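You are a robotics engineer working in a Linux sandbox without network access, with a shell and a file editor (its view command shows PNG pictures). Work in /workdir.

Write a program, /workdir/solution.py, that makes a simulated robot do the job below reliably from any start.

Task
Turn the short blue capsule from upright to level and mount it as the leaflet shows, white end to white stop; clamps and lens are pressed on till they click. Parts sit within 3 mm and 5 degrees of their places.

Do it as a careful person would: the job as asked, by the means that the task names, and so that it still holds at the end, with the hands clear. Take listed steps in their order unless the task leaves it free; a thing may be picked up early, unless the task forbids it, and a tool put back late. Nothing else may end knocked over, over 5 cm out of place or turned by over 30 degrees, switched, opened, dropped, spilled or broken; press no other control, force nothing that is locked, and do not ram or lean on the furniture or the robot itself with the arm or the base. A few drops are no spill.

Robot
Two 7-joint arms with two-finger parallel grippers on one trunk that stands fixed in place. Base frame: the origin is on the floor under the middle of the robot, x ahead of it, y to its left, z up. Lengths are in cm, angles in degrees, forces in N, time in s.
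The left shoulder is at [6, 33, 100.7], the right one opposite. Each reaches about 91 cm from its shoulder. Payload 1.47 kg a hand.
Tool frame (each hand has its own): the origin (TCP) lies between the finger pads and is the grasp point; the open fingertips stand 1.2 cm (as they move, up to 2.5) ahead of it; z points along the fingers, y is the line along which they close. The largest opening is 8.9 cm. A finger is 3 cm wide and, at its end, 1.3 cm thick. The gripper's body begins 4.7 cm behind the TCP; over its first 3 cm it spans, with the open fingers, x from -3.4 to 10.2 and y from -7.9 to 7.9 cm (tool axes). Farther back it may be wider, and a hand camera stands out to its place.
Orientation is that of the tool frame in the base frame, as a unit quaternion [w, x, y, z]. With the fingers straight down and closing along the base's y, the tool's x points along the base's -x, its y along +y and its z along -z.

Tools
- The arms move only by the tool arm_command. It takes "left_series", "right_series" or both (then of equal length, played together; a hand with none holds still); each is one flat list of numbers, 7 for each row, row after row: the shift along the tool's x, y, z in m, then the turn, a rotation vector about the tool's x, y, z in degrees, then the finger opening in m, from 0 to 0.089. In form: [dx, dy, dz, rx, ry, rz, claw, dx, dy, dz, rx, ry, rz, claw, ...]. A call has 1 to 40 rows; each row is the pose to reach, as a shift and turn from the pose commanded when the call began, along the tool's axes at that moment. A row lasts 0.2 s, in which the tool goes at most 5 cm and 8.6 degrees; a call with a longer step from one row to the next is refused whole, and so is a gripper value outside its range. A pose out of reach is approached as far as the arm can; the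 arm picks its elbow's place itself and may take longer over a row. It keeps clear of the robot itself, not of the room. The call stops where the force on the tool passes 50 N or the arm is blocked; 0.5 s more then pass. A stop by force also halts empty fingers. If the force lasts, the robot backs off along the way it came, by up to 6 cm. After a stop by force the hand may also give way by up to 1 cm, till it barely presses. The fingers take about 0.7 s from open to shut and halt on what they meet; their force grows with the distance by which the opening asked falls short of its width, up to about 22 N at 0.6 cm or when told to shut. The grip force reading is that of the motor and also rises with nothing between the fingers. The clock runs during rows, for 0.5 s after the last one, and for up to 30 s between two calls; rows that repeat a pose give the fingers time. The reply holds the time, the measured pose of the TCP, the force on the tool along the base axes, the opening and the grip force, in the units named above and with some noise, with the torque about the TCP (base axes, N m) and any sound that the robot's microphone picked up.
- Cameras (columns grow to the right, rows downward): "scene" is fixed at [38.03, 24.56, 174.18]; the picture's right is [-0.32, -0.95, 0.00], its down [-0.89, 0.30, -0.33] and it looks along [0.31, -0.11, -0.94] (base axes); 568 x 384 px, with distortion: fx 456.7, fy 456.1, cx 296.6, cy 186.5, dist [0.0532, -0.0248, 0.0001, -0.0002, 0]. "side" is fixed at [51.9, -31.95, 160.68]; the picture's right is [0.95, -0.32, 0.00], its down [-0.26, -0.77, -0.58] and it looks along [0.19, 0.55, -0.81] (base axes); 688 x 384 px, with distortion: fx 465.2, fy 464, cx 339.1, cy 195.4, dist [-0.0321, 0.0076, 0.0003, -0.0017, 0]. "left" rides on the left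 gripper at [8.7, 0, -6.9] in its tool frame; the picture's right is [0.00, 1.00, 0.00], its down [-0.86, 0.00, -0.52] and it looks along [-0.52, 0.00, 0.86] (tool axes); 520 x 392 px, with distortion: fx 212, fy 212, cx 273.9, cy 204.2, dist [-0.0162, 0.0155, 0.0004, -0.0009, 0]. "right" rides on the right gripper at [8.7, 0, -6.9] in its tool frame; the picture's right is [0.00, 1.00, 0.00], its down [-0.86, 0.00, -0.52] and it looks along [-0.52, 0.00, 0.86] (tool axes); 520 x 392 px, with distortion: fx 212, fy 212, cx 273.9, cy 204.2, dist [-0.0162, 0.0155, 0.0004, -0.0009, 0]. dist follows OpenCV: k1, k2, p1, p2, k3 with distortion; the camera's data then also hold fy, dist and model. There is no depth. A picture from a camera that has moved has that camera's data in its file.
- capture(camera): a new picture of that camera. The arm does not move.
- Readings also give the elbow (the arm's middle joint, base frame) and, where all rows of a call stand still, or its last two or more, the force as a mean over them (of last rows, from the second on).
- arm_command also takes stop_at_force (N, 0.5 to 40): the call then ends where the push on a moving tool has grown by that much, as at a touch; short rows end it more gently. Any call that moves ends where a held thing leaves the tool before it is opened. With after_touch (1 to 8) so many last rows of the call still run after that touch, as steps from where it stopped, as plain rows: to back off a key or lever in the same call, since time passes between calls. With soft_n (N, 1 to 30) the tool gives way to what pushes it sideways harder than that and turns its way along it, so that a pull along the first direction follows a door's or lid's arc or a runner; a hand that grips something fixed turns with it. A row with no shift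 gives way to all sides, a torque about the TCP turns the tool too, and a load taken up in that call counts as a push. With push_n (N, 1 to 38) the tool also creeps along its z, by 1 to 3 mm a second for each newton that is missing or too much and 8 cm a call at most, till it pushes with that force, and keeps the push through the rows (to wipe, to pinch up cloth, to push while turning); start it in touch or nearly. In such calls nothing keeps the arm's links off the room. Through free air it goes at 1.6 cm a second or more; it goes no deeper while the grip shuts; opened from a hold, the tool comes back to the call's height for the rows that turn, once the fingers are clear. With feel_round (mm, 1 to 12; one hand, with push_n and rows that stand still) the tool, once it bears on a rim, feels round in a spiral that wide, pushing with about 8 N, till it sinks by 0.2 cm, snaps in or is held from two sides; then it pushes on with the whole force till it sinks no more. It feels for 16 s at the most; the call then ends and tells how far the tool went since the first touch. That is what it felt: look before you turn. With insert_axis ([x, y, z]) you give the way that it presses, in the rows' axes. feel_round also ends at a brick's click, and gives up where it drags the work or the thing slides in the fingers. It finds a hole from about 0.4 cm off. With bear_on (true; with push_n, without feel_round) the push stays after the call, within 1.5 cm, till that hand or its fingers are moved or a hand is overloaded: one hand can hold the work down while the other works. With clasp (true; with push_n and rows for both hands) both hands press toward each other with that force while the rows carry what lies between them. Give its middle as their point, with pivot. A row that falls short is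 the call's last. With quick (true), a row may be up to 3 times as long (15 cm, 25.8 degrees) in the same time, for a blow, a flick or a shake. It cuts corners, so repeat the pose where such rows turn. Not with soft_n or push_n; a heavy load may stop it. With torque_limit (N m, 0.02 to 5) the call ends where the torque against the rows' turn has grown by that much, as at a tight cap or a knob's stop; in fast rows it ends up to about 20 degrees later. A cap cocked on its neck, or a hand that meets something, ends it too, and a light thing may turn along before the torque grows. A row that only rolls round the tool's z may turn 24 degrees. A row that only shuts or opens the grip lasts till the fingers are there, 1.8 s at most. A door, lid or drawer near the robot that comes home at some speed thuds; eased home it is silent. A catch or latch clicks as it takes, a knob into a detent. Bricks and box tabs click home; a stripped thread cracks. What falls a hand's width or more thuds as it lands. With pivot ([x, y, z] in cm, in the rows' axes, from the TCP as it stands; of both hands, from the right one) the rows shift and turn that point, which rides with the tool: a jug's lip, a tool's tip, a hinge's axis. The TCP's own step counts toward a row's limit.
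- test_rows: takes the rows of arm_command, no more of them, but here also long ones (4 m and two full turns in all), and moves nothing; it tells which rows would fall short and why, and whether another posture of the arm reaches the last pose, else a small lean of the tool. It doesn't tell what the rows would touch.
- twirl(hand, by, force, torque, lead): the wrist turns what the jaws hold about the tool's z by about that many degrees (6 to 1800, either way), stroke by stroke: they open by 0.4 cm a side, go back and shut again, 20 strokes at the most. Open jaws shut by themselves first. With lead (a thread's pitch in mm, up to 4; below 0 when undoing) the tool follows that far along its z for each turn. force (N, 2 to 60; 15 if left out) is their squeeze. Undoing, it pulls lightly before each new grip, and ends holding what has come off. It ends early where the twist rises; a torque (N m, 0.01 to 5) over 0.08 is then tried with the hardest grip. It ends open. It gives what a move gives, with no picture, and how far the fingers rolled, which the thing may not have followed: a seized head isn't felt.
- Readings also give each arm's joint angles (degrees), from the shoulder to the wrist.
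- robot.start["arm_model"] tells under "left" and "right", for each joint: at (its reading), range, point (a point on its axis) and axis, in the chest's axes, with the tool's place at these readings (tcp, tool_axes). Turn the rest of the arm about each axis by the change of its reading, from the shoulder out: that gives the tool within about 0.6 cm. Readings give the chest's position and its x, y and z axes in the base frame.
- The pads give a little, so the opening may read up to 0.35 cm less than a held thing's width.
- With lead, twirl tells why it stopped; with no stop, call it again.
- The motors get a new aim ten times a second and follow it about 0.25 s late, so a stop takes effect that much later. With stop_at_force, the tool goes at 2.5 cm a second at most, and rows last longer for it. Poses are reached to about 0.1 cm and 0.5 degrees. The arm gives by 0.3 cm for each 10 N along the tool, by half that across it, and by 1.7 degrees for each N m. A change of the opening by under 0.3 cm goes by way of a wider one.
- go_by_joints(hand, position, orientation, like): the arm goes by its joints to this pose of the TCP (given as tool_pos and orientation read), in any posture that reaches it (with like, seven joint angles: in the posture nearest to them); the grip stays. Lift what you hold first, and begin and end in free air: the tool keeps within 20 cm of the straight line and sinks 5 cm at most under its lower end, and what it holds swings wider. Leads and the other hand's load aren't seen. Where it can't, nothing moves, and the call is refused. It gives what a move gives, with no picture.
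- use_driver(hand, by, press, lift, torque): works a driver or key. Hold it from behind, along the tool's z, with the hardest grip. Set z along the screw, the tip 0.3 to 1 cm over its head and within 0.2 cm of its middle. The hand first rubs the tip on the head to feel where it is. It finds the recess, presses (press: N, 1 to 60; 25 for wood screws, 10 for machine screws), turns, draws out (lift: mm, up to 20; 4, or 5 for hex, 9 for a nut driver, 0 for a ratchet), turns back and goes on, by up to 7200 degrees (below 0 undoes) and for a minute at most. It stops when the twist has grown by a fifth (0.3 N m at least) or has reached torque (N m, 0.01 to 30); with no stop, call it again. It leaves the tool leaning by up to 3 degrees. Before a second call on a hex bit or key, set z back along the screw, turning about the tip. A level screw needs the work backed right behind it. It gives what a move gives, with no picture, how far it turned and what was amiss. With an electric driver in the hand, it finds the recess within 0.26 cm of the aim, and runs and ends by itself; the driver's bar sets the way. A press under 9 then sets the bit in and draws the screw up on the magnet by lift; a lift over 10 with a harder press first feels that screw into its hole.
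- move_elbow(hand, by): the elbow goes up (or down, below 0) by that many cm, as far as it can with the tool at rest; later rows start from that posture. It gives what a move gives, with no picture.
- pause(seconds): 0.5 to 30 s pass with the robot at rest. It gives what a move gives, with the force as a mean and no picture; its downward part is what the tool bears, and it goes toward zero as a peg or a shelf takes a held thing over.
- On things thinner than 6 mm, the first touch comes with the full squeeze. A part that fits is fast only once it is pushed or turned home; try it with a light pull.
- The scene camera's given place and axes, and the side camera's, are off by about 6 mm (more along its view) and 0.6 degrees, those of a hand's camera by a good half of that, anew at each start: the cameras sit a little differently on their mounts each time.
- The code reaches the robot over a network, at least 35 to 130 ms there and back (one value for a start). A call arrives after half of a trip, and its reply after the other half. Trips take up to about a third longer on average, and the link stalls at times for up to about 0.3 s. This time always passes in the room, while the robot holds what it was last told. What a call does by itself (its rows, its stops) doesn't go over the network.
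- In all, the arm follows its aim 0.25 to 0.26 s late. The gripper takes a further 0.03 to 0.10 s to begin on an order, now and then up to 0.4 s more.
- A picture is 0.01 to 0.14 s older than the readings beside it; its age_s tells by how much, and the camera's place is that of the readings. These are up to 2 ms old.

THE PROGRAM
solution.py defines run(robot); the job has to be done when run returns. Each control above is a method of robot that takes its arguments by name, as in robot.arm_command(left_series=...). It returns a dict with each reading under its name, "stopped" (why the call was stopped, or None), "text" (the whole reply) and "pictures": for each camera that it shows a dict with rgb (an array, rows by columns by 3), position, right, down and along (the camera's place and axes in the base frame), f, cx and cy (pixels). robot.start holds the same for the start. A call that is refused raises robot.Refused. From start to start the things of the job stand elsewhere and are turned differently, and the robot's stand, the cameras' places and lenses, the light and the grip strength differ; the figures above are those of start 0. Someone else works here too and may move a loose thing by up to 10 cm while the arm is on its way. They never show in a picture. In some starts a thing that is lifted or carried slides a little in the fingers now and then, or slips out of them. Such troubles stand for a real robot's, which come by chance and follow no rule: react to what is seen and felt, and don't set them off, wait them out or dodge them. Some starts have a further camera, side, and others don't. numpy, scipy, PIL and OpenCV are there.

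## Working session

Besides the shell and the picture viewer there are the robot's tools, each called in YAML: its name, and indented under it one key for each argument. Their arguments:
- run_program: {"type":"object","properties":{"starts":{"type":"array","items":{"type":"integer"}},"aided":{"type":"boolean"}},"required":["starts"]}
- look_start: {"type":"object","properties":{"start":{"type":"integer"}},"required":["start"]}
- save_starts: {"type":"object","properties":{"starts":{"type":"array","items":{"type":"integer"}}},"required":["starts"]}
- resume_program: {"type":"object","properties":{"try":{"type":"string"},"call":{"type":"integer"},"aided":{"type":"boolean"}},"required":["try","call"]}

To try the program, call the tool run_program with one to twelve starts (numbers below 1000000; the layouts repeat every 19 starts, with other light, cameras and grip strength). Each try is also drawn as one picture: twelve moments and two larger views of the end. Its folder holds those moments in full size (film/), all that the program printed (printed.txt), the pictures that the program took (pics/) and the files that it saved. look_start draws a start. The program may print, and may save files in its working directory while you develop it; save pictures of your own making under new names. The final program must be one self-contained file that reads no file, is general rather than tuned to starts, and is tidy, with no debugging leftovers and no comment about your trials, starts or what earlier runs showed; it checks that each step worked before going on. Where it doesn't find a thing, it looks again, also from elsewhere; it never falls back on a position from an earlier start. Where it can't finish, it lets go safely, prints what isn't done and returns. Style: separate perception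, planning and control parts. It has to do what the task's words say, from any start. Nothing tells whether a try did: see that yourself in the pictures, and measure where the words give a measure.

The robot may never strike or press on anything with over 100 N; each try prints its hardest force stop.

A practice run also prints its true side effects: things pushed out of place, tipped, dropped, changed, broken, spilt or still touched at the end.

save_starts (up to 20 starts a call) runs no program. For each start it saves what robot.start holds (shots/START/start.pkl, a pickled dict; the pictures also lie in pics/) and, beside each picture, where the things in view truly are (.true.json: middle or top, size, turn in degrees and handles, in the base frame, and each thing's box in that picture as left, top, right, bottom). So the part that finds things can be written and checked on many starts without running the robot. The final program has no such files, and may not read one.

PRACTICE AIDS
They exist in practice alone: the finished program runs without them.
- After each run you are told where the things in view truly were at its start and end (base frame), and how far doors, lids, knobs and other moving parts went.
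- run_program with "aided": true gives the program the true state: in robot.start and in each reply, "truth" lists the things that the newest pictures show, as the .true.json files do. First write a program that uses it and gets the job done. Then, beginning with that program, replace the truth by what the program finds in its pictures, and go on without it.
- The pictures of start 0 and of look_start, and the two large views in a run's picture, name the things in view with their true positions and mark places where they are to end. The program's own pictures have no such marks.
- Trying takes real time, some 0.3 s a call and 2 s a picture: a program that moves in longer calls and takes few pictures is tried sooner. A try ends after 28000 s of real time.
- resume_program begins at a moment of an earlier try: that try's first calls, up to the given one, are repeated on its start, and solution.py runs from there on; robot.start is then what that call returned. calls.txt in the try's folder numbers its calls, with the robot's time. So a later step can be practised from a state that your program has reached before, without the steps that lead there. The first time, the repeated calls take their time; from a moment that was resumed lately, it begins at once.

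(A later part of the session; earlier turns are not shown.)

```bash
cd /workdir/dev; cat p20_view.py
```

```text
# ======================================================================
# Perception: one picture
# ======================================================================

class View:
    """One picture with its camera model; pose is that of the camera in the base frame."""

    def __init__(self, picture):
        axes = np.array([picture["right"], picture["down"], picture["along"]], float).T
        self.pose = pose(picture["position"], Rotation.from_matrix(axes).as_matrix())
        self.focal = np.array([picture["f"], picture.get("fy", picture["f"])], np.float32)
        self.centre = np.array([picture["cx"], picture["cy"]], np.float32)
        self.lens = [float(k) for k in picture.get("dist", [0] * 5)]
        self.rgb = np.asarray(picture["rgb"])[..., :3].astype(np.float32)
        self.size = np.array(self.rgb.shape[1::-1])
        self.arms = np.zeros((0, 4))    # balls that cover the robot
        self.tool = None                # the pose of the tool that the camera rides on
        self.own = []                   # (shape, pose) of that hand's fingers, palm and load

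    @property
    def eye(self):
        return self.pose[:3, 3]

    def project(self, points):
        """Pixels of points given in the camera's frame."""
        x, y = (points[..., k] / np.maximum(points[..., 2], 0.01) for k in (0, 1))
        k1, k2, p1, p2, k3 = self.lens
        r2 = np.minimum(x * x + y * y, 3.0)
        radial = 1 + r2 * (k1 + r2 * (k2 + r2 * k3))
        u = x * radial + 2 * p1 * x * y + p2 * (r2 + 2 * x * x)
        v = y * radial + 2 * p2 * x * y + p1 * (r2 + 2 * y * y)
        return np.stack([u, v], -1) * self.focal + self.centre

    def pixels(self, points):
        return self.project(apply(inverse(self.pose), points))

    def inside(self, pixels, border=3):
        return ((pixels > border) & (pixels < self.size - 1 - border)).all(-1)

    def at(self, image, pixels):
        """The image's values at these pixels; its border stands for all beyond it."""
        columns, rows = (np.clip(pixels[..., k] + 0.5, 0, int(self.size[k]) - 1).astype(np.int32)
                         for k in (0, 1))
        return image[rows, columns]

    def covered_by(self, solid, p):
        """The (rows, columns) of the pixels that show a solid or border on it, and its depths."""
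        mask, p = np.zeros(self.rgb.shape[:2], np.uint8), inverse(self.pose) @ p
        corners = apply(p, solid.corners)
        ahead = corners[corners[:, 2] > 0.5]
        if len(ahead) > 2:
            outline = cv2.convexHull(self.project(ahead).astype(np.int32))
            cv2.fillConvexPoly(mask, outline, 1)
            cv2.polylines(mask, [outline], True, 1, 5)
        rays = np.c_[(np.c_[columns, rows] - self.centre) / self.focal, np.ones(len(rows))]
        depths = solid.entries(inverse(p)[:3, 3], rays @ p[:3, :3])
        return (rows, columns), np.minimum(depths, corners[:, 2].max())

    def uncovered(self, things=(), look=None, load=True):
        """A mask: for each pixel, the depth out to which it tells of a thing that is sought.

        That is 0 where the robot shows, or one of the given (shape, pose) pairs. But with the
        look of what is sought, their pieces of other colours only hide what lies behind them.
        """
        mask = np.zeros(self.rgb.shape[:2], np.float32)
        mask[1:-1, 1:-1] = 1e3
        centres = apply(inverse(self.pose), self.arms[:, :3])
        for centre, radius in zip(centres, self.arms[:, 3]):
            if centre[2] > 2 * radius:
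                spot = np.clip(self.project(centre), -5e3, 5e3).astype(int).tolist()
                cv2.circle(mask, spot, int(radius * self.focal[0] / centre[2]), 0, -1)
        pieces = [(True, solid, p) for shape, p in self.own[:2 + load] for solid in shape.solids]
        pieces += [(look is None or solid.look in (look, PLAIN), solid, p) for shape, p in things
                   for solid in shape.solids if solid.look != PLAIN or shape is LEAFLET.shape]
        for misleads, solid, p in sorted(pieces, key=lambda piece: piece[0]):
            pixels, depths = self.covered_by(solid, p)
            mask[pixels] = np.where(depths < mask[pixels], depths * (not misleads), mask[pixels])
        return mask

    def sees(self, mask, points):
        """The pixels of points in the camera's frame, and whether the mask lets them show."""
        pixels = self.project(points)
        return pixels, self.at(mask, pixels) > np.maximum(points[..., 2] - 0.5, 0)

    def evidence(self, look):
        """Where a thing of that look may show; a stud, label or clamp may lie over blue."""
        image = cv2.blur(self.colours[look], (3, 3))
        return self.closed(image, 3) if look == BLUE else image

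    def closed(self, image, width):
        """The image with its low spots filled, up to about this width on the bench."""
        size = int(width * self.focal[0] / max(self.eye[2] - BENCH, 15)) | 1
        return cv2.morphologyEx(image, cv2.MORPH_CLOSE, np.ones((size, size)))

    def bench_colour(self):
        spots = self.pixels(grid(np.arange(53, 84, 1.5), np.arange(-45, 46, 1.5), [BENCH]))
        spots = spots[self.at(self.uncovered(), spots) > 0]
        samples = self.at(self.rgb, spots) if len(spots) > 20 else self.rgb.reshape(-1, 3)
        return np.median(samples, axis=0) + 1

    def colours(self):
        """For each look, how much each pixel has it, from 0 to 1."""
        red, green, blue = np.moveaxis(self.rgb / self.bench_colour, 2, 0)
        level = (red + green + blue) / 3
        bluish = ramp((blue - np.maximum(red, green)) / (blue + 0.15), 0.12, 0.28)
        orange = ramp((red - blue) / (red + 0.15), 0.33, 0.5)
        orange *= ramp(red / (green + 0.01), 1.1, 1.25)
        ground = self.closed(cv2.blur(level, (3, 3)), 6)
        dark = ramp(level / (np.clip(ground, 0.55, 1.25)), 0.75, 0.55) * (1 - bluish) * (1 - orange)
        return {PLAIN: 1 - np.maximum.reduce([dark, bluish, orange]), DARK: dark, BLUE: bluish,
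                ORANGE: orange}

    def channels(self):
        """For each look, a picture that is low inside things of that look.

        Lenses blur in linear light, so edges are located there.
        """
        red, green, blue = np.moveaxis((self.rgb / self.bench_colour) ** 2.2 * 0.6, 2, 0)
        grey = (red + green + blue) / 3
        return {PLAIN: grey, DARK: grey, BLUE: (red + green - blue) / 2, ORANGE: blue - red / 2}

    def find_edges(self, pixels, normals, looks, reach):
        """Search along each outward normal; gives the offset of the edge and its contrast."""
        steps = np.arange(-reach - 1.5, reach + 1.51, 0.5)
        tangents = normals[:, ::-1] * [1, -1]
        spots = (pixels[:, None, None] + steps[None, :, None, None] * normals[:, None, None]
                 + np.array([-1.0, 0, 1])[None, None, :, None] * tangents[:, None, None])
        spots = np.moveaxis(spots, -1, 0)[::-1]

        def sample(look, rows):
            image = self.channels[look]
            return ndimage.map_coordinates(image, spots[:, rows], order=1, mode="nearest").mean(2)

        level = sample(PLAIN, slice(None))
        profiles = level.copy()
        for look in (BLUE, ORANGE):
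            profiles[looks == look] = sample(look, looks == look)
        slope = ndimage.gaussian_filter1d(profiles, 1.3, axis=1, order=1, mode="nearest") * 2
        slope = np.where((looks == PLAIN)[:, None], np.abs(slope), slope)
        contrast = slope / (ndimage.gaussian_filter1d(level, 2, axis=1, mode="nearest") + 0.04)
        peaks = np.zeros(slope.shape, bool)
        peaks[:, 2:-2] = (slope[:, 2:-2] > slope[:, 1:-3]) & (slope[:, 2:-2] >= slope[:, 3:-1])
        merit = np.sqrt(np.clip(contrast - 0.025, 0, 0.6)) * np.exp(-(steps / reach) ** 2) * peaks
        best = np.clip(merit.argmax(1), 1, len(steps) - 2)
        rows = np.arange(len(pixels))
        before, at, after = (slope[rows, best + k] for k in (-1, 0, 1))
        fine = np.clip((after - before) / np.maximum(2 * (2 * at - before - after), 1e-9), -1, 1)
        return steps[best] + fine * 0.5, np.where(merit.max(1) > 0, contrast[rows, best], 0.0)


def likeness(view, mask, shape, poses):
    """How well the picture's colours match the shape at each pose: 1 fully, 0 not at all."""
    poses = (inverse(view.pose) @ poses).astype(np.float32)
    axes, origins = poses[:, :3, :3], poses[:, None, :3, 3]
    x, y, z = (-(origins @ axes)[:, 0] - shape.centre).T
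    sights = np.round(np.c_[np.arctan2(y, x) * 5, np.arctan2(z, np.hypot(x, y)) * 5,
                            np.log(x * x + y * y + z * z)]).astype(int)
    codes = sights @ (10000, 100, 1)
    total, share = np.zeros(len(poses)), np.zeros(len(poses))
    for code in np.unique(codes):
        rows = np.flatnonzero(codes == code)
        azimuth, elevation, remoteness = sights[rows[0]]
        for look, points in shape.probes(azimuth / 5, elevation / 5, np.exp(remoteness / 2)):
            spots, seen = view.sees(mask, points @ axes[rows].swapaxes(1, 2) + origins[rows])
            values = view.at(view.colours[shape.look if look is None else look], spots)
            part = seen.mean(1)
            mean = (values * seen).mean(1) / np.maximum(part, 1e-6)
            if look == shape.look:
                total[rows] += mean
                share[rows] = part
            elif look is None:
                total[rows] -= np.where(part > 0.2, mean, 0.5)
            else:
                total[rows] += 0.2 * (mean - (1 if look == PLAIN else 0.3)) * part
    return total * ramp(share, 0.15, 0.6)


def joint_likeness(sights, shape, poses):
    """The mean likeness over (view, mask) pairs."""
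    return np.mean([likeness(view, mask, shape, poses) for view, mask in sights], 0)


def polish(rate, shape, poses, spread, keep=6, rounds=4):
    """The (score, pose) that is rated best near the best of these poses of a shape.

    Poses are varied along and about the base axes by the six spreads, less and less.
    """
    if not len(poses):
        return 0.0, None
    chance = np.random.default_rng(0)
    for k in range(rounds + 1):
        scores = rate(poses)
        best = poses[np.argsort(-scores)[:keep]]
        starts = np.repeat(best, 40, axis=0)
        nudges = from_twist(chance.normal(size=(len(starts), 6)) * spread * 0.75 ** k)
        middles = starts[:, :3] @ np.r_[shape.centre, 1]
        poses = np.r_[best, about(middles, nudges) @ starts]
    return scores.max(), best[0]


def search_bench(view, mask, shape, rests, area):
    """The best (likeness, pose) of a shape that rests on the bench with its anchor in the area."""
    step = 0.8 if shape.look == BLUE else 0.6
    evidence, poses = view.evidence(shape.look) * (mask > 0), []
    plane = np.stack(np.meshgrid(*(np.arange(*span, step) for span in area), BENCH), -1)
    for rest in rests:
        anchor = apply(rest, shape.anchor)
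        spots = plane[view.at(evidence, view.pixels(plane + anchor * (0, 0, 1))) > 0.4]
        poses.append(pose(spots - anchor * (1, 1, 0)) @ rest)
    rate = functools.partial(likeness, view, mask, shape)
    return polish(rate, shape, np.concatenate(poses), (0.3, 0.3, 0, 0, 0, 5), keep=12)


def search_space(sights, shape, place, others):
    """The best (likeness, pose) of a shape that may lie anyhow near a place, from several views.

    Poses are drawn at random; those are tried that keep best within the space that shows the
    shape's colour from all sides. It can't reach into the bench or the other (shape, pose) pairs.
    """
    step, size = 0.4, np.array([80, 80, 48])
    corner = np.r_[place[:2] - step * size[:2] / 2, BENCH - step]
    cells = corner + step * (np.moveaxis(np.indices(size), 0, -1) + 0.5)
    taken = np.any([cells[..., 2] < BENCH]
                   + [other.contains(apply(inverse(p), cells)) for other, p in others], 0)
    votes = []
    for view, mask in sights:
        pixels, seen = view.sees(mask, apply(inverse(view.pose), cells))
        votes.append(np.where(seen, view.at(view.evidence(shape.look), pixels), 0.5))
    filled = np.pad((np.min(votes, 0) * np.max(votes, 0))[1:-1, 1:-1, 1:-1], 1) - 2 * taken
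    anchors, chance = cells[filled > 0.4], np.random.default_rng(0)
    core = chance.permutation((shape.skin - 0.2 * shape.skin_normals)[shape.skin_looks == shape.look])

    def share(volume, points, poses):
        spots = points @ poses[:, :3, :3].swapaxes(1, 2) + poses[:, None, :3, 3]
        return volume[tuple(np.clip(((spots - corner) / step).astype(int), 0, size - 1).T)].mean(0)

    def rate(poses):
        return joint_likeness(sights, shape, poses) - 3 * share(taken, core[:150], poses)

    poses = np.zeros((0, 4, 4))
    for _ in range(20 if len(anchors) else 0):
        axes = Rotation.from_quat(chance.normal(size=(30000, 4))).as_matrix()
        drawn = pose(chance.choice(anchors, len(axes)), axes) @ pose(-shape.anchor)
        poses = np.r_[poses, drawn[np.argsort(-share(filled, core[:24], drawn))[:150]]]
    return polish(rate, shape, poses, (0.4, 0.4, 0.4, 7, 7, 7), 50, 7)


def white_contrast(view, mask, shape, p):
    """How much lighter the shape's white mark shows than the same spot at its other end.

    This is the logarithm of their ratio, and 0 where they don't both show.
    """
    mark, normals = shape.solids[0].surface(0.2)
    levels = []
    for end in (p, p @ turn("z", 180)):
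        eye = apply(inverse(end), view.eye)
        facing = (normals * unit(eye - mark)).sum(1) * ~shape.hides(mark, eye, -0.02)
        shown = facing > 0.6 * np.sort(facing)[-30]
        spots = view.pixels(apply(end, mark[shown]))
        spots = spots[view.at(mask, spots) > 0]
        if len(spots) < 10:
            return 0.0
        levels.append(np.percentile(view.at(view.rgb, spots)[:, :2].mean(1), 35) + 1)
    return np.log(levels[0] / levels[1])


def find_leaflet(view):
    """The best (score, pose) of a printed sheet that is lighter than what lies round it."""
    level, mask = cv2.blur(view.rgb.mean(2), (3, 3)) + 1, view.uncovered()
    printed = cv2.dilate(view.colours[BLUE], np.ones((9, 9))) * (mask > 0)
    along, up = np.arange(-19, 20, 1.9), np.arange(3, 29, 3.5)
    inside, outside = (
        np.r_[grid(along, [0], [inset]), grid((inset - 21, 21 - inset), [0], up),
              grid(along[::4], [0], [30.5 - inset])] for inset in (1.1, -1.3))
    face = grid(np.arange(-16, 18, 4), [0], np.arange(4, 27, 4))
    spots = grid(np.arange(70, 110, 1.0), np.arange(-45, 46, 1.5), [BENCH])

    def pixels(points, yaw):
        return view.pixels(spots[:, None] + apply(turn("z", yaw) @ LEAFLET.stand, points))

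    spots = spots[view.at(printed, pixels(face, -90)).mean(1) > 0.05]
    best = (0.0, None)
    for yaw in LEAFLET.yaws if len(spots) else ():
        inner, outer = pixels(inside, yaw), pixels(outside, yaw)
        lighter = ramp(view.at(level, inner) / view.at(level, outer), 1.04, 1.2)
        scores = np.where(view.at(mask, inner) * view.at(mask, outer) > 0, lighter, 0.25).mean(1)
        scores *= ramp(view.at(printed, pixels(face, yaw)).mean(1), 0, 0.12)
        if scores.max() > best[0]:
            best = (scores.max(), pose(spots[scores.argmax()]) @ turn("z", yaw) @ LEAFLET.stand)
    return best


class Tracer:
    """Matches the edges of a shape to those of one picture, but where blockers hide them."""

    def __init__(self, view, shape, blockers=(), outline_only=False):
        self.view, self.shape = view, shape
        self.blockers, self.outline_only = blockers, outline_only
        self.chosen = self.outward = self.looks = self.main = self.borne_out = None

    def choose(self, p):
        """Pick the edge points that show with the shape at pose p."""
        view, shape, eye = self.view, self.shape, apply(inverse(p), self.view.eye)
        shown, outline = shape.edges_from(eye)
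        points, outward = shape.points[shown], shape.outward(shown, eye)
        free = outline & ~shape.behind(points + 0.12 * outward, eye)
        keep = view.inside(view.pixels(apply(p, points))) & (free | (not self.outline_only))
        for other, q in self.blockers:
            keep &= ~other.hides(apply(inverse(q) @ p, points), apply(inverse(q), view.eye), 0.12)
        looks = shape.edge_looks[shown]
        self.chosen, self.outward = shown[keep], outward[keep]
        self.looks = np.where(outline & (free | (looks != DARK)), looks, PLAIN)[keep]
        self.main = (outline & (looks != PLAIN))[keep]

    def match(self, p, nudged, reach):
        """For each point: how each nudged pose shifts it, how far off its edge is, its weight."""
        view, points = self.view, self.shape.points[self.chosen]
        pixels = view.pixels(apply(p, points))
        along = view.pixels(apply(p, points + 0.01 * self.shape.tangents[self.chosen])) - pixels
        away = view.pixels(apply(p, points + 0.01 * self.outward)) - pixels
        normals = unit(along)[:, ::-1] * [1, -1]
        normals *= np.where((normals * away).sum(1, keepdims=True) < 0, -1, 1)
        offsets, contrast = view.find_edges(pixels, normals, self.looks, reach)
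        self.borne_out = ((np.abs(offsets) < 1.0) & (contrast > 0.05))[self.main]
        shifts = [((view.pixels(apply(q, points)) - pixels) * normals).sum(1) for q in nudged]
        weights = ramp(contrast, 0, 0.15) / (1 + (3 * offsets / reach) ** 2) / reach
        return np.transpose(shifts), offsets, weights


def fit_edges(tracers, start, frame, spread, reach):
    """Move a shape from start till its edges lie on those of one picture or several.

    It moves along and about the axes of frame, by about as much as the six spreads allow.
    Reach is how many pixels its edges may be off at first. Gives the pose, and the share
    of its edges that the pictures bear out.
    """
    local, twist, stiffness = inverse(frame) @ start, np.zeros(6), 1 / np.square(spread)
    reaches = [r for r in (12, 10, 8, 7, 6, 5, 4, 3) if r <= reach] + [2.5, 2, 1.5, 1.5]
    for k, reach in enumerate(reaches):
        p, *nudged = frame @ from_twist(twist + np.eye(7, 6, -1) * 1e-3) @ local
        for tracer in tracers if k % 2 == 0 else ():
            tracer.choose(p)
        tracers = [tracer for tracer in tracers if len(tracer.chosen) >= 12]
        if not tracers:
            return start, 0.0
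        matches = [tracer.match(p, nudged, reach) for tracer in tracers]
        shifts, offsets, weights = (np.concatenate(column) for column in zip(*matches))
        slopes = shifts.T * 1e3
        twist += np.linalg.solve((slopes * weights) @ slopes.T + np.diag(stiffness),
                                 slopes @ (weights * offsets) - stiffness * twist)
    borne_out = np.concatenate([tracer.borne_out for tracer in tracers])
    return frame @ from_twist(twist) @ local, borne_out.sum() / max(len(borne_out), 12)
```

```bash
cd /workdir/dev; cat p30_scene.py p40_arm.py
```

```text
# ======================================================================
# Perception: the bench and the hand
# ======================================================================

def fit_mount(view, opening):
    """How a hand's camera is off its nominal place, from the fingers' outline: (twist, support)."""
    tracer = Tracer(view, finger_shape(opening), view.own[1:2], outline_only=True)
    fits = [fit_edges([tracer], pose(view.pose[:3, :3] @ offset) @ view.tool, view.pose,
                      [0.4] * 3 + [0.3] * 3, 10)
            for offset in grid((-0.5, 0, 0.5), (-0.4, 0, 0.4), [0])]
    tool, support = max(fits, key=lambda fit: fit[1])
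    return to_twist(inverse(tool @ CAMERA) @ view.pose), support


def between_pads(grip, grasp):
    """The pose in the tool frame that a part takes from grip as the pads close on it."""
    x, _, z, _, swing, _ = to_twist(grip @ grasp.tool)
    return from_twist([x, 0, z, 0, swing, 0]) @ inverse(grasp.tool)


def fit_grip(view, kind, grip, opening):
    """The pose of a held part in the tool frame, and its support.

    Between the pads a part can only slide along them, mostly downward, and swing about the
    closing line. It is taken to lie as before unless the picture shows it elsewhere.
    """
    down = -view.tool[2]
    pads = (view.tool @ shift(z=fingertip(opening) - 1)
            @ turn("y", np.degrees(np.arctan2(down[0], down[2]))))
    # The lens is so nearly a ball that a swing would pass for a slide.
    freedom = np.array([0.2, 1, 1, 0.4, 0.1, 0.4]) if kind is LENS else 1
    spread = np.array([0.25, 0.04, 0.25, 0.5, 3, 0.5]) * freedom
    held, mask = view.tool @ grip, view.uncovered(load=False)

    def fit(start, reach=7, bonus=0.0):
        p, support = fit_edges([Tracer(view, kind.shape, view.own[:2])], start, pads, spread, reach)
        return support + 2 * likeness(view, mask, kind.shape, p[None])[0] + bonus, support, p

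    def variants(xs, zs, swings):
        return pads @ from_twist(grid(xs, [0], zs, [0], swings, [0]) * freedom) @ inverse(pads) @ held

    fits = [fit(held, 2, 0.1), fit(held, 7, 0.1)]
    if best_of(fits)[1] < 0.65:
        fits += map(fit, variants((-0.5, 0, 0.5), (0, 0.7), (-12, 0, 12)))
    if best_of(fits)[1] < 0.5 and kind is not LENS:
        offsets = np.arange(-1.8, 1.9, 0.3)
        swung = variants(offsets, offsets, range(-100, 101, 5))
        fits += map(fit, swung[np.argsort(-likeness(view, mask, kind.shape, swung))[:8]])
    _, support, found = best_of(fits)
    before, after = (view.pixels(apply(p, kind.shape.skin)) for p in (held, found))
    moved = np.linalg.norm(after - before, axis=1)[view.inside(before)].mean() > 0.8
    return inverse(view.tool) @ found if moved else grip, support


def lens_attitude(tracers, rough):
    """The pose of the lens, which is nearly a ball: only its fine outline tells how it lies."""
    centre = LENS.shape.centre
    middle = apply(rough, centre)

    def misfit(p):
        fits = (fit_edges([t], p, pose(middle), [0.3] * 3 + [0.01] * 3, 3) for t in tracers)
        offsets = [tracer.match(q, [], 3)[1] for tracer, (q, seen) in zip(tracers, fits) if seen]
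        blur = np.minimum(np.abs(np.concatenate([[1.5], *offsets])), 1.5).mean()
        return blur + 0.05 * (p[2, 2] < -0.5)       # it seldom stands on its dome

    return min([rough] + [pose(middle - apply(a, centre)) @ a for a in LENS.attitudes(10)], key=misfit)


def round_about(point, radius):
    return [(c - radius, c + radius) for c in point[:2]]


def best_of(found):
    return max(found, key=lambda pair: pair[0])


class Bench:
    """What is known of the things on the bench, kept up to date from pictures."""

    def __init__(self):
        self.leaflet, self.bracket = Thing(LEAFLET), Thing(BRACKET)
        self.parts = [Thing(CAPSULE), Thing(CLAMP), Thing(CLAMP), Thing(LENS)]
        self.things = [self.leaflet, self.bracket, *self.parts]
        self.assembly = BRACKET.shape

    def loose(self, kind=None):
        return [p for p in self.parts if p.seat is None and kind in (None, p.kind)]

    def free_seats(self, kind):
        return [seat for seat in kind.seats if not any(p.seat is seat for p in self.parts)]

    def seats_for(self, part):
        """The free seats of a part's kind; or just the one that it has dropped into."""
        seats = self.free_seats(part.kind)
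        poses = [self.bracket.pose @ seat for seat in seats]
        return [seat for seat, p in zip(seats, poses) if near(part.nearest(p), p, 1, 10)] or seats

    def shape(self, thing):
        return self.assembly if thing is self.bracket else thing.kind.shape

    def placed(self, but=()):
        """(shape, pose) of all that stands on the bench at a known place."""
        return [(self.shape(t), t.pose) for t in self.things if t.pose is not None and t not in but]

    def set_seat(self, part, seat):
        """Count a part as mounted; from then on it is found as a piece of the bracket."""
        part.seat = seat
        part.forget()
        solids = BRACKET.shape.solids + [solid.moved(p.seat) for p in self.parts
                                         if p.seat is not None for solid in p.kind.shape.solids]
        self.assembly = Shape(solids, BLUE, (-2, 0, 4)) if len(self.loose()) < 4 else BRACKET.shape

    # ---------- from afar ----------

    def spot(self, views, thing, rests):
        """The best (likeness, pose) of a thing anywhere on the bench, by its colours."""
        shape, others = self.shape(thing), self.placed(but=[thing])
        found = [search_bench(view, view.uncovered(others), shape, rests, WORK_AREA) for view in views]
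        # Cameras disagree a little, so one of them can show a twin beside where another put it.
        twins = [apply(p, shape.centre) for other, p in others if other is shape]
        return best_of([(0.0, None)] + [
            (score, p) for score, p in found
            if score and all(np.linalg.norm(apply(p, shape.centre) - twin) > 4 for twin in twins)])

    def survey(self, views, things):
        """Look for things that stand as they were laid out."""
        if self.leaflet.pose is None:
            score, p = best_of(map(find_leaflet, views))
            self.leaflet.pose = p if score > 0.5 else None
        for thing in things:
            kind = thing.kind
            score, p = self.spot(views, thing, [turn("z", yaw) @ kind.stand for yaw in kind.yaws])
            thing.pose = p if score > 0.55 else None

    def sighting(self, views, part):
        """The rough pose of a part that may have fallen over, or None."""
        score, p = self.spot(views, part, part.kind.attitudes(15))
        return p if score > 0.65 else None

    def align(self, view):
        """Shift a fixed camera so that it shows the bracket where a hand's camera measured it."""
        offsets = grid(np.arange(-3, 3.1, 0.25), np.arange(-3, 3.1, 0.25), [0])
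        scores = likeness(view, view.uncovered(), self.assembly, pose(offsets) @ self.bracket.pose)
        if scores.max() > 0.55:
            view.pose = pose(-offsets[scores.argmax()]) @ view.pose

    # ---------- from close by ----------

    def refine(self, view, thing, start, play):
        """Fit a thing's edges in a close picture, from a pose that is off by about play."""
        shape, others = self.shape(thing), self.placed(but=[thing, self.leaflet])
        middle = apply(start, shape.centre)
        reach = np.clip(2 + 1.5 * play * view.focal[0] / np.linalg.norm(middle - view.eye), 3, 12)
        is_round = thing.kind is LENS and abs(start[2, 2]) > 0.9
        spread = (play, play, 0.1, 0.3, 0.3, 0.01 if is_round else 8 * play)
        p, support = fit_edges([Tracer(view, shape, view.own + others)], start, pose(middle),
                               spread, reach)
        x, y, _, _, _, yaw = to_twist(about(-middle, p @ inverse(start)))
        return about(middle, shift(x, y) @ turn("z", yaw)) @ start, support

    def white_end_first(self, sights, thing, p):
        """Pose p or the same end for end, as the white mark tells; None if that is in doubt."""
        if not thing.kind.white_end:
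            return p
        contrast = sum(white_contrast(*sight, self.shape(thing), p) for sight in sights)
        if abs(contrast) < 0.7:
            if not thing.seen_close:
                return None
            contrast = p[:3, 0] @ thing.pose[:3, 0]
        return p if contrast > 0 else p @ turn("z", 180)

    def measure(self, view, thing, radius=13.0):
        """Find a thing in a close picture, resting as it did, within radius of where it was.

        Tells whether it was found.
        """
        shape, rest = self.shape(thing), pose(-thing.middle * (1, 1, 0) - (0, 0, BENCH)) @ thing.pose
        mask = view.uncovered(self.placed(but=[thing, self.leaflet]))
        # The lens is nearly a ball: only a close fit of its outline tells how it lies.
        rests, enough = ([rest], 0.78) if thing.kind is LENS else (thing.kind.turns(rest, 10), 0.45)
        score, p = 0.0, None
        if thing.seen_close:
            rate = functools.partial(likeness, view, mask, shape)
            score, p = polish(rate, shape, thing.pose[None], (0.4, 0.4, 0, 0, 0, 3))
        for reach in (4.0, radius):
            if score < 0.75:
                area = round_about(thing.middle, reach + np.hypot(*(apply(rest, shape.anchor)[:2])))
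                score, p = best_of([(score, p), search_bench(view, mask, shape, rests, area)])
        if score < 0.55:
            return False
        p, support = self.refine(view, thing, p, 0.4)
        return support > enough and self.accept([(view, mask)], thing, p)

    def accept(self, sights, thing, p):
        """Take p as a thing's pose if it is clear which end is which; tells whether it is."""
        p = self.white_end_first(sights, thing, p)
        if p is not None:
            thing.pose, thing.seen_close = p, True
        return p is not None

    def locate(self, view, thing, radius=13.0):
        """Measure a thing anew, where it was or else nearby; tells whether it was found."""
        if thing.seen_close:
            p, support = self.refine(view, thing, thing.pose, 0.3)
            if support > 0.4:
                return self.accept([(view, view.uncovered())], thing, p)
        return self.measure(view, thing, radius)

    def measure_neighbours(self, view, thing):
        """Measure the other loose parts that a close picture shows near a thing."""
        for other in self.loose():
            if other is not thing and other.pose is not None and gap(other.pose, thing.pose)[0] < 18:
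                if view.inside(view.pixels(apply(other.pose, other.kind.shape.corners)), 15).all():
                    self.measure(view, other, 4.0)

    def examine(self, views, part, place):
        """Find a part that may lie anyhow near a place, from several sides; tells whether it did."""
        shape, others = part.kind.shape, self.placed(but=[part])
        sights = [(view, view.uncovered(others, shape.look)) for view in views]
        tracers = [Tracer(view, shape, view.own + others) for view in views]

        def fit(start):
            frame = pose(apply(start, shape.centre))
            p, support = fit_edges(tracers, start, frame, [0.3] * 3 + [4] * 3, 5)
            score = joint_likeness(sights, shape, p[None])[0]
            return (score + support) * (score > 0.55 and support > 0.4), p

        score, p = search_space(sights, shape, place, others)
        starts = [self.bracket.pose @ seat for seat in self.free_seats(part.kind)]
        if score > 0.5 and part.kind is LENS:
            starts.append(lens_attitude(tracers, fit(p)[1]))
        elif score > 0.5:
            starts += [p, fit(p)[1] @ turn("x", 180)] if part.kind is CAPSULE else [p]
        merit, p = best_of(map(fit, starts))
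        if merit < 1.1 or not self.accept(sights, part, self.settled(part.kind, p)):
            return False
        for twin in self.loose(part.kind):
            if twin is not part and twin.pose is not None and not twin.seen_close:
                if np.linalg.norm(twin.middle - part.middle) < 3.5:     # this was that one
                    twin.forget()
        return True

    def settled(self, kind, p):
        """A measured pose, put right by what is known of how the part can rest there."""
        if kind is LENS:
            p = Thing(kind, p).nearest(turn("y", -90))
        points, middle = apply(p, kind.shape.skin), apply(p, kind.shape.centre)
        on_plate = (np.abs(apply(inverse(self.bracket.pose), points)[:, :2]) < PLATE[:2]).all(1)
        floor = BENCH + PLATE[2] * (on_plate.mean() > 0.5)
        rests = kind.rests + kind.falls
        if kind is CAPSULE and p[2, 2] < 0.9:       # it can come to rest at nearly any roll
            rests = [kind.stand, kind.shape.resting(turn("x", np.degrees(np.arctan2(*p[2, 1:3]))))]
        p, rest = max(itertools.product([p @ s for s in kind.symmetries], rests),
                      key=lambda pair: pair[0][2, :3] @ pair[1][2, :3])
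        righting = Rotation.align_vectors([(0, 0, 1)], [p[:3, :3] @ rest[2, :3]])[0]
        height, tilt = points[:, 2].min() - floor, np.degrees(righting.magnitude())
        if height < 0.4 and tilt < 6 or height < 1 and not on_plate.any() and tilt < 45:
            p = about(middle, pose(axes=righting.as_matrix())) @ p
            return shift(z=floor + rest[2, 3] - p[2, 3]) @ p
        return shift(z=max(BENCH - points[:, 2].min(), 0)) @ p

    def shows_seated(self, view, part, seat):
        """Whether a close picture shows a part in a seat, and the right way round."""
        shape, p = part.kind.shape, self.bracket.pose @ seat
        tracer = Tracer(view, shape, view.own + self.placed(but=[part, self.leaflet]))
        found, support = fit_edges([tracer], p, p, (0.2, 0.2, 0.2, 2, 2, 2), 4)
        if part.kind.white_end and white_contrast(view, view.uncovered(), shape, p) < -0.4:
            return False
        return support > 0.4 and near(found, p, 0.7, 8)
# ======================================================================
# Planning: the arm
# ======================================================================

class Arm:
    """The kinematics of one arm, from the shoulder out: z, y, z, y, z, y, z joints."""

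    UPPER = np.array([5.25, 0, 29.3])
    FORE = np.array([-7.75, 0, 34.25])
    WRIST = np.array([-7.6, 0, 24.68])
    FLANGE = np.diag([-1.0, -1, 1])

    def __init__(self, hand, start):
        model = start.get("arm_model", {}).get(hand)
        self.side = 1 if hand == "left" else -1
        self.signs = np.array([-self.side, 1] * 3 + [-self.side])
        self.shoulder = np.array([6.0, 33.0 * self.side, 100.7])
        self.limits = np.array([(-175, 175), (-116, 118), (-175, 175), (-3, 181), (-175, 175),
                                (-95, 178), (-175, 175)], float)
        if model:
            self.shoulder = np.add(start["chest position"], model["point"][1])
            self.limits = np.array(model["range"], float)

    def frames(self, joints):
        """Elbow, wrist, forearm axes, tool position and tool axes, for rows of joint angles."""
        q = np.radians(np.asarray(joints, float) * self.signs)
        r = [rotations(axis, q[..., k]) for k, axis in enumerate("zyzyzyz")]
        upper = r[0] @ r[1] @ r[2]
        fore = upper @ r[3]
        hand = fore @ r[4] @ r[5]
        elbow = self.shoulder + upper @ self.UPPER
        wrist = elbow + fore @ self.FORE
        return elbow, wrist, fore, wrist + hand @ self.WRIST, hand @ r[6] @ self.FLANGE

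    def tool(self, joints):
        return pose(*self.frames(joints)[3:])

    def balls(self, joints):
        """Balls (x, y, z, radius) round the upper arm and the forearm, for rows of angles."""
        elbow, wrist, fore = self.frames(joints)[:3]
        bend = elbow + fore @ (self.FORE * (1, 0, 0))
        centres = ([self.shoulder + (elbow - self.shoulder) * k for k in (0.3, 0.65, 1)]
                   + [bend + (wrist - bend) * k + fore[..., 1] * bulge * self.side
                      for k, bulge in zip(np.linspace(0, 1, 6), (0, 0, 4, 7, 6, 2))])
        centres = np.stack(centres, -2)
        radii = np.broadcast_to([7.5, 7.5, 8, 7, 6.5, 6.5, 6, 6, 7], centres.shape[:-1])
        return np.concatenate([centres, radii[..., None]], -1)

    def postures(self, tool):
        """Joint angles that put the tool at this pose, for steps of the last joint's angle."""
        q7 = np.radians(np.arange(-174, 175, 2.0))
        hand = tool[:3, :3] @ self.FLANGE @ rotations("z", -q7)
        span = tool[:3, 3] - hand @ self.WRIST - self.shoulder
        a, b = np.linalg.norm(self.UPPER), np.linalg.norm(self.FORE)
        bend = ((span ** 2).sum(1) - a * a - b * b) / (2 * a * b)
        q7, hand, span, bend = (v[np.abs(bend) < 1] for v in (q7, hand, span, bend))
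        q4 = np.arctan2(*self.UPPER[::2]) - np.arctan2(*self.FORE[::2]) + np.arccos(bend)
        in_fore = rotations("y", -q4) @ self.UPPER + self.FORE
        in_hand = np.einsum("nji,nj->ni", hand, span)
        slope = in_fore[:, 2] / np.hypot(in_hand[:, 0], in_hand[:, 2])
        q7, hand, q4, in_fore, in_hand, slope = (
            v[np.abs(slope) < 1] for v in (q7, hand, q4, in_fore, in_hand, slope))
        found = []
        for branch in BOTH:
            q6 = branch * np.arccos(slope) - np.arctan2(in_hand[:, 0], in_hand[:, 2])
            turned = np.einsum("nij,nj->ni", rotations("y", q6), in_hand)
            q5 = np.arctan2(in_fore[:, 1], in_fore[:, 0]) - np.arctan2(turned[:, 1], turned[:, 0])
            upper = hand @ rotations("y", -q6) @ rotations("z", -q5) @ rotations("y", -q4)
            for s in BOTH:
                q1 = np.arctan2(s * upper[:, 1, 2], s * upper[:, 0, 2])
                q2 = s * np.arccos(np.clip(upper[:, 2, 2], -1, 1))
                q3 = np.arctan2(s * upper[:, 2, 1], -s * upper[:, 2, 0])
                found.append(np.stack([q1, q2, q3, q4, q5, q6, q7], 1))
        joints = (np.degrees(np.concatenate(found)) * self.signs + 180) % 360 - 180
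        return joints[self.slack(joints).min(1) > 4]

    def track(self, joints, tool, rounds=4):
        """Rows of postures, changed as little as a nearby tool pose needs; and what they miss by."""
        nudges = np.r_[np.zeros((1, 7)), np.eye(7) * 0.01]
        for _ in range(rounds):
            position, axes = self.frames(joints[:, None] + nudges)[3:]
            twist = np.cross(axes, tool[:3, :3], axis=-2).sum(-1) * 15
            errors = np.concatenate([tool[:3, 3] - position, twist], -1)
            slopes = (errors[:, :1] - errors[:, 1:]) / 0.01
            steps = np.linalg.solve(slopes.swapaxes(1, 2) @ slopes + np.eye(6) * 1e-3,
                                    errors[:, 0, :, None])
            joints = joints + np.clip(slopes @ steps, -15, 15)[..., 0]
        return joints, np.linalg.norm(errors[:, 0], axis=1)

    def slack(self, joints):
        return np.minimum(joints - self.limits[:, 0], self.limits[:, 1] - joints)

    def strain(self, joints):
        """How awkward postures are: near a limit, stretched out, twisted or bent back."""
        return ((ramp(self.slack(joints), 25, 0) ** 2).sum(-1) * 2
                + ramp(joints[..., 3], 65, 30) ** 2 * 5 + ramp(joints[..., 5], -50, -80) * 2
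                + (joints[..., 2] / 45) ** 2 + (joints[..., 4] / 130) ** 2)
```

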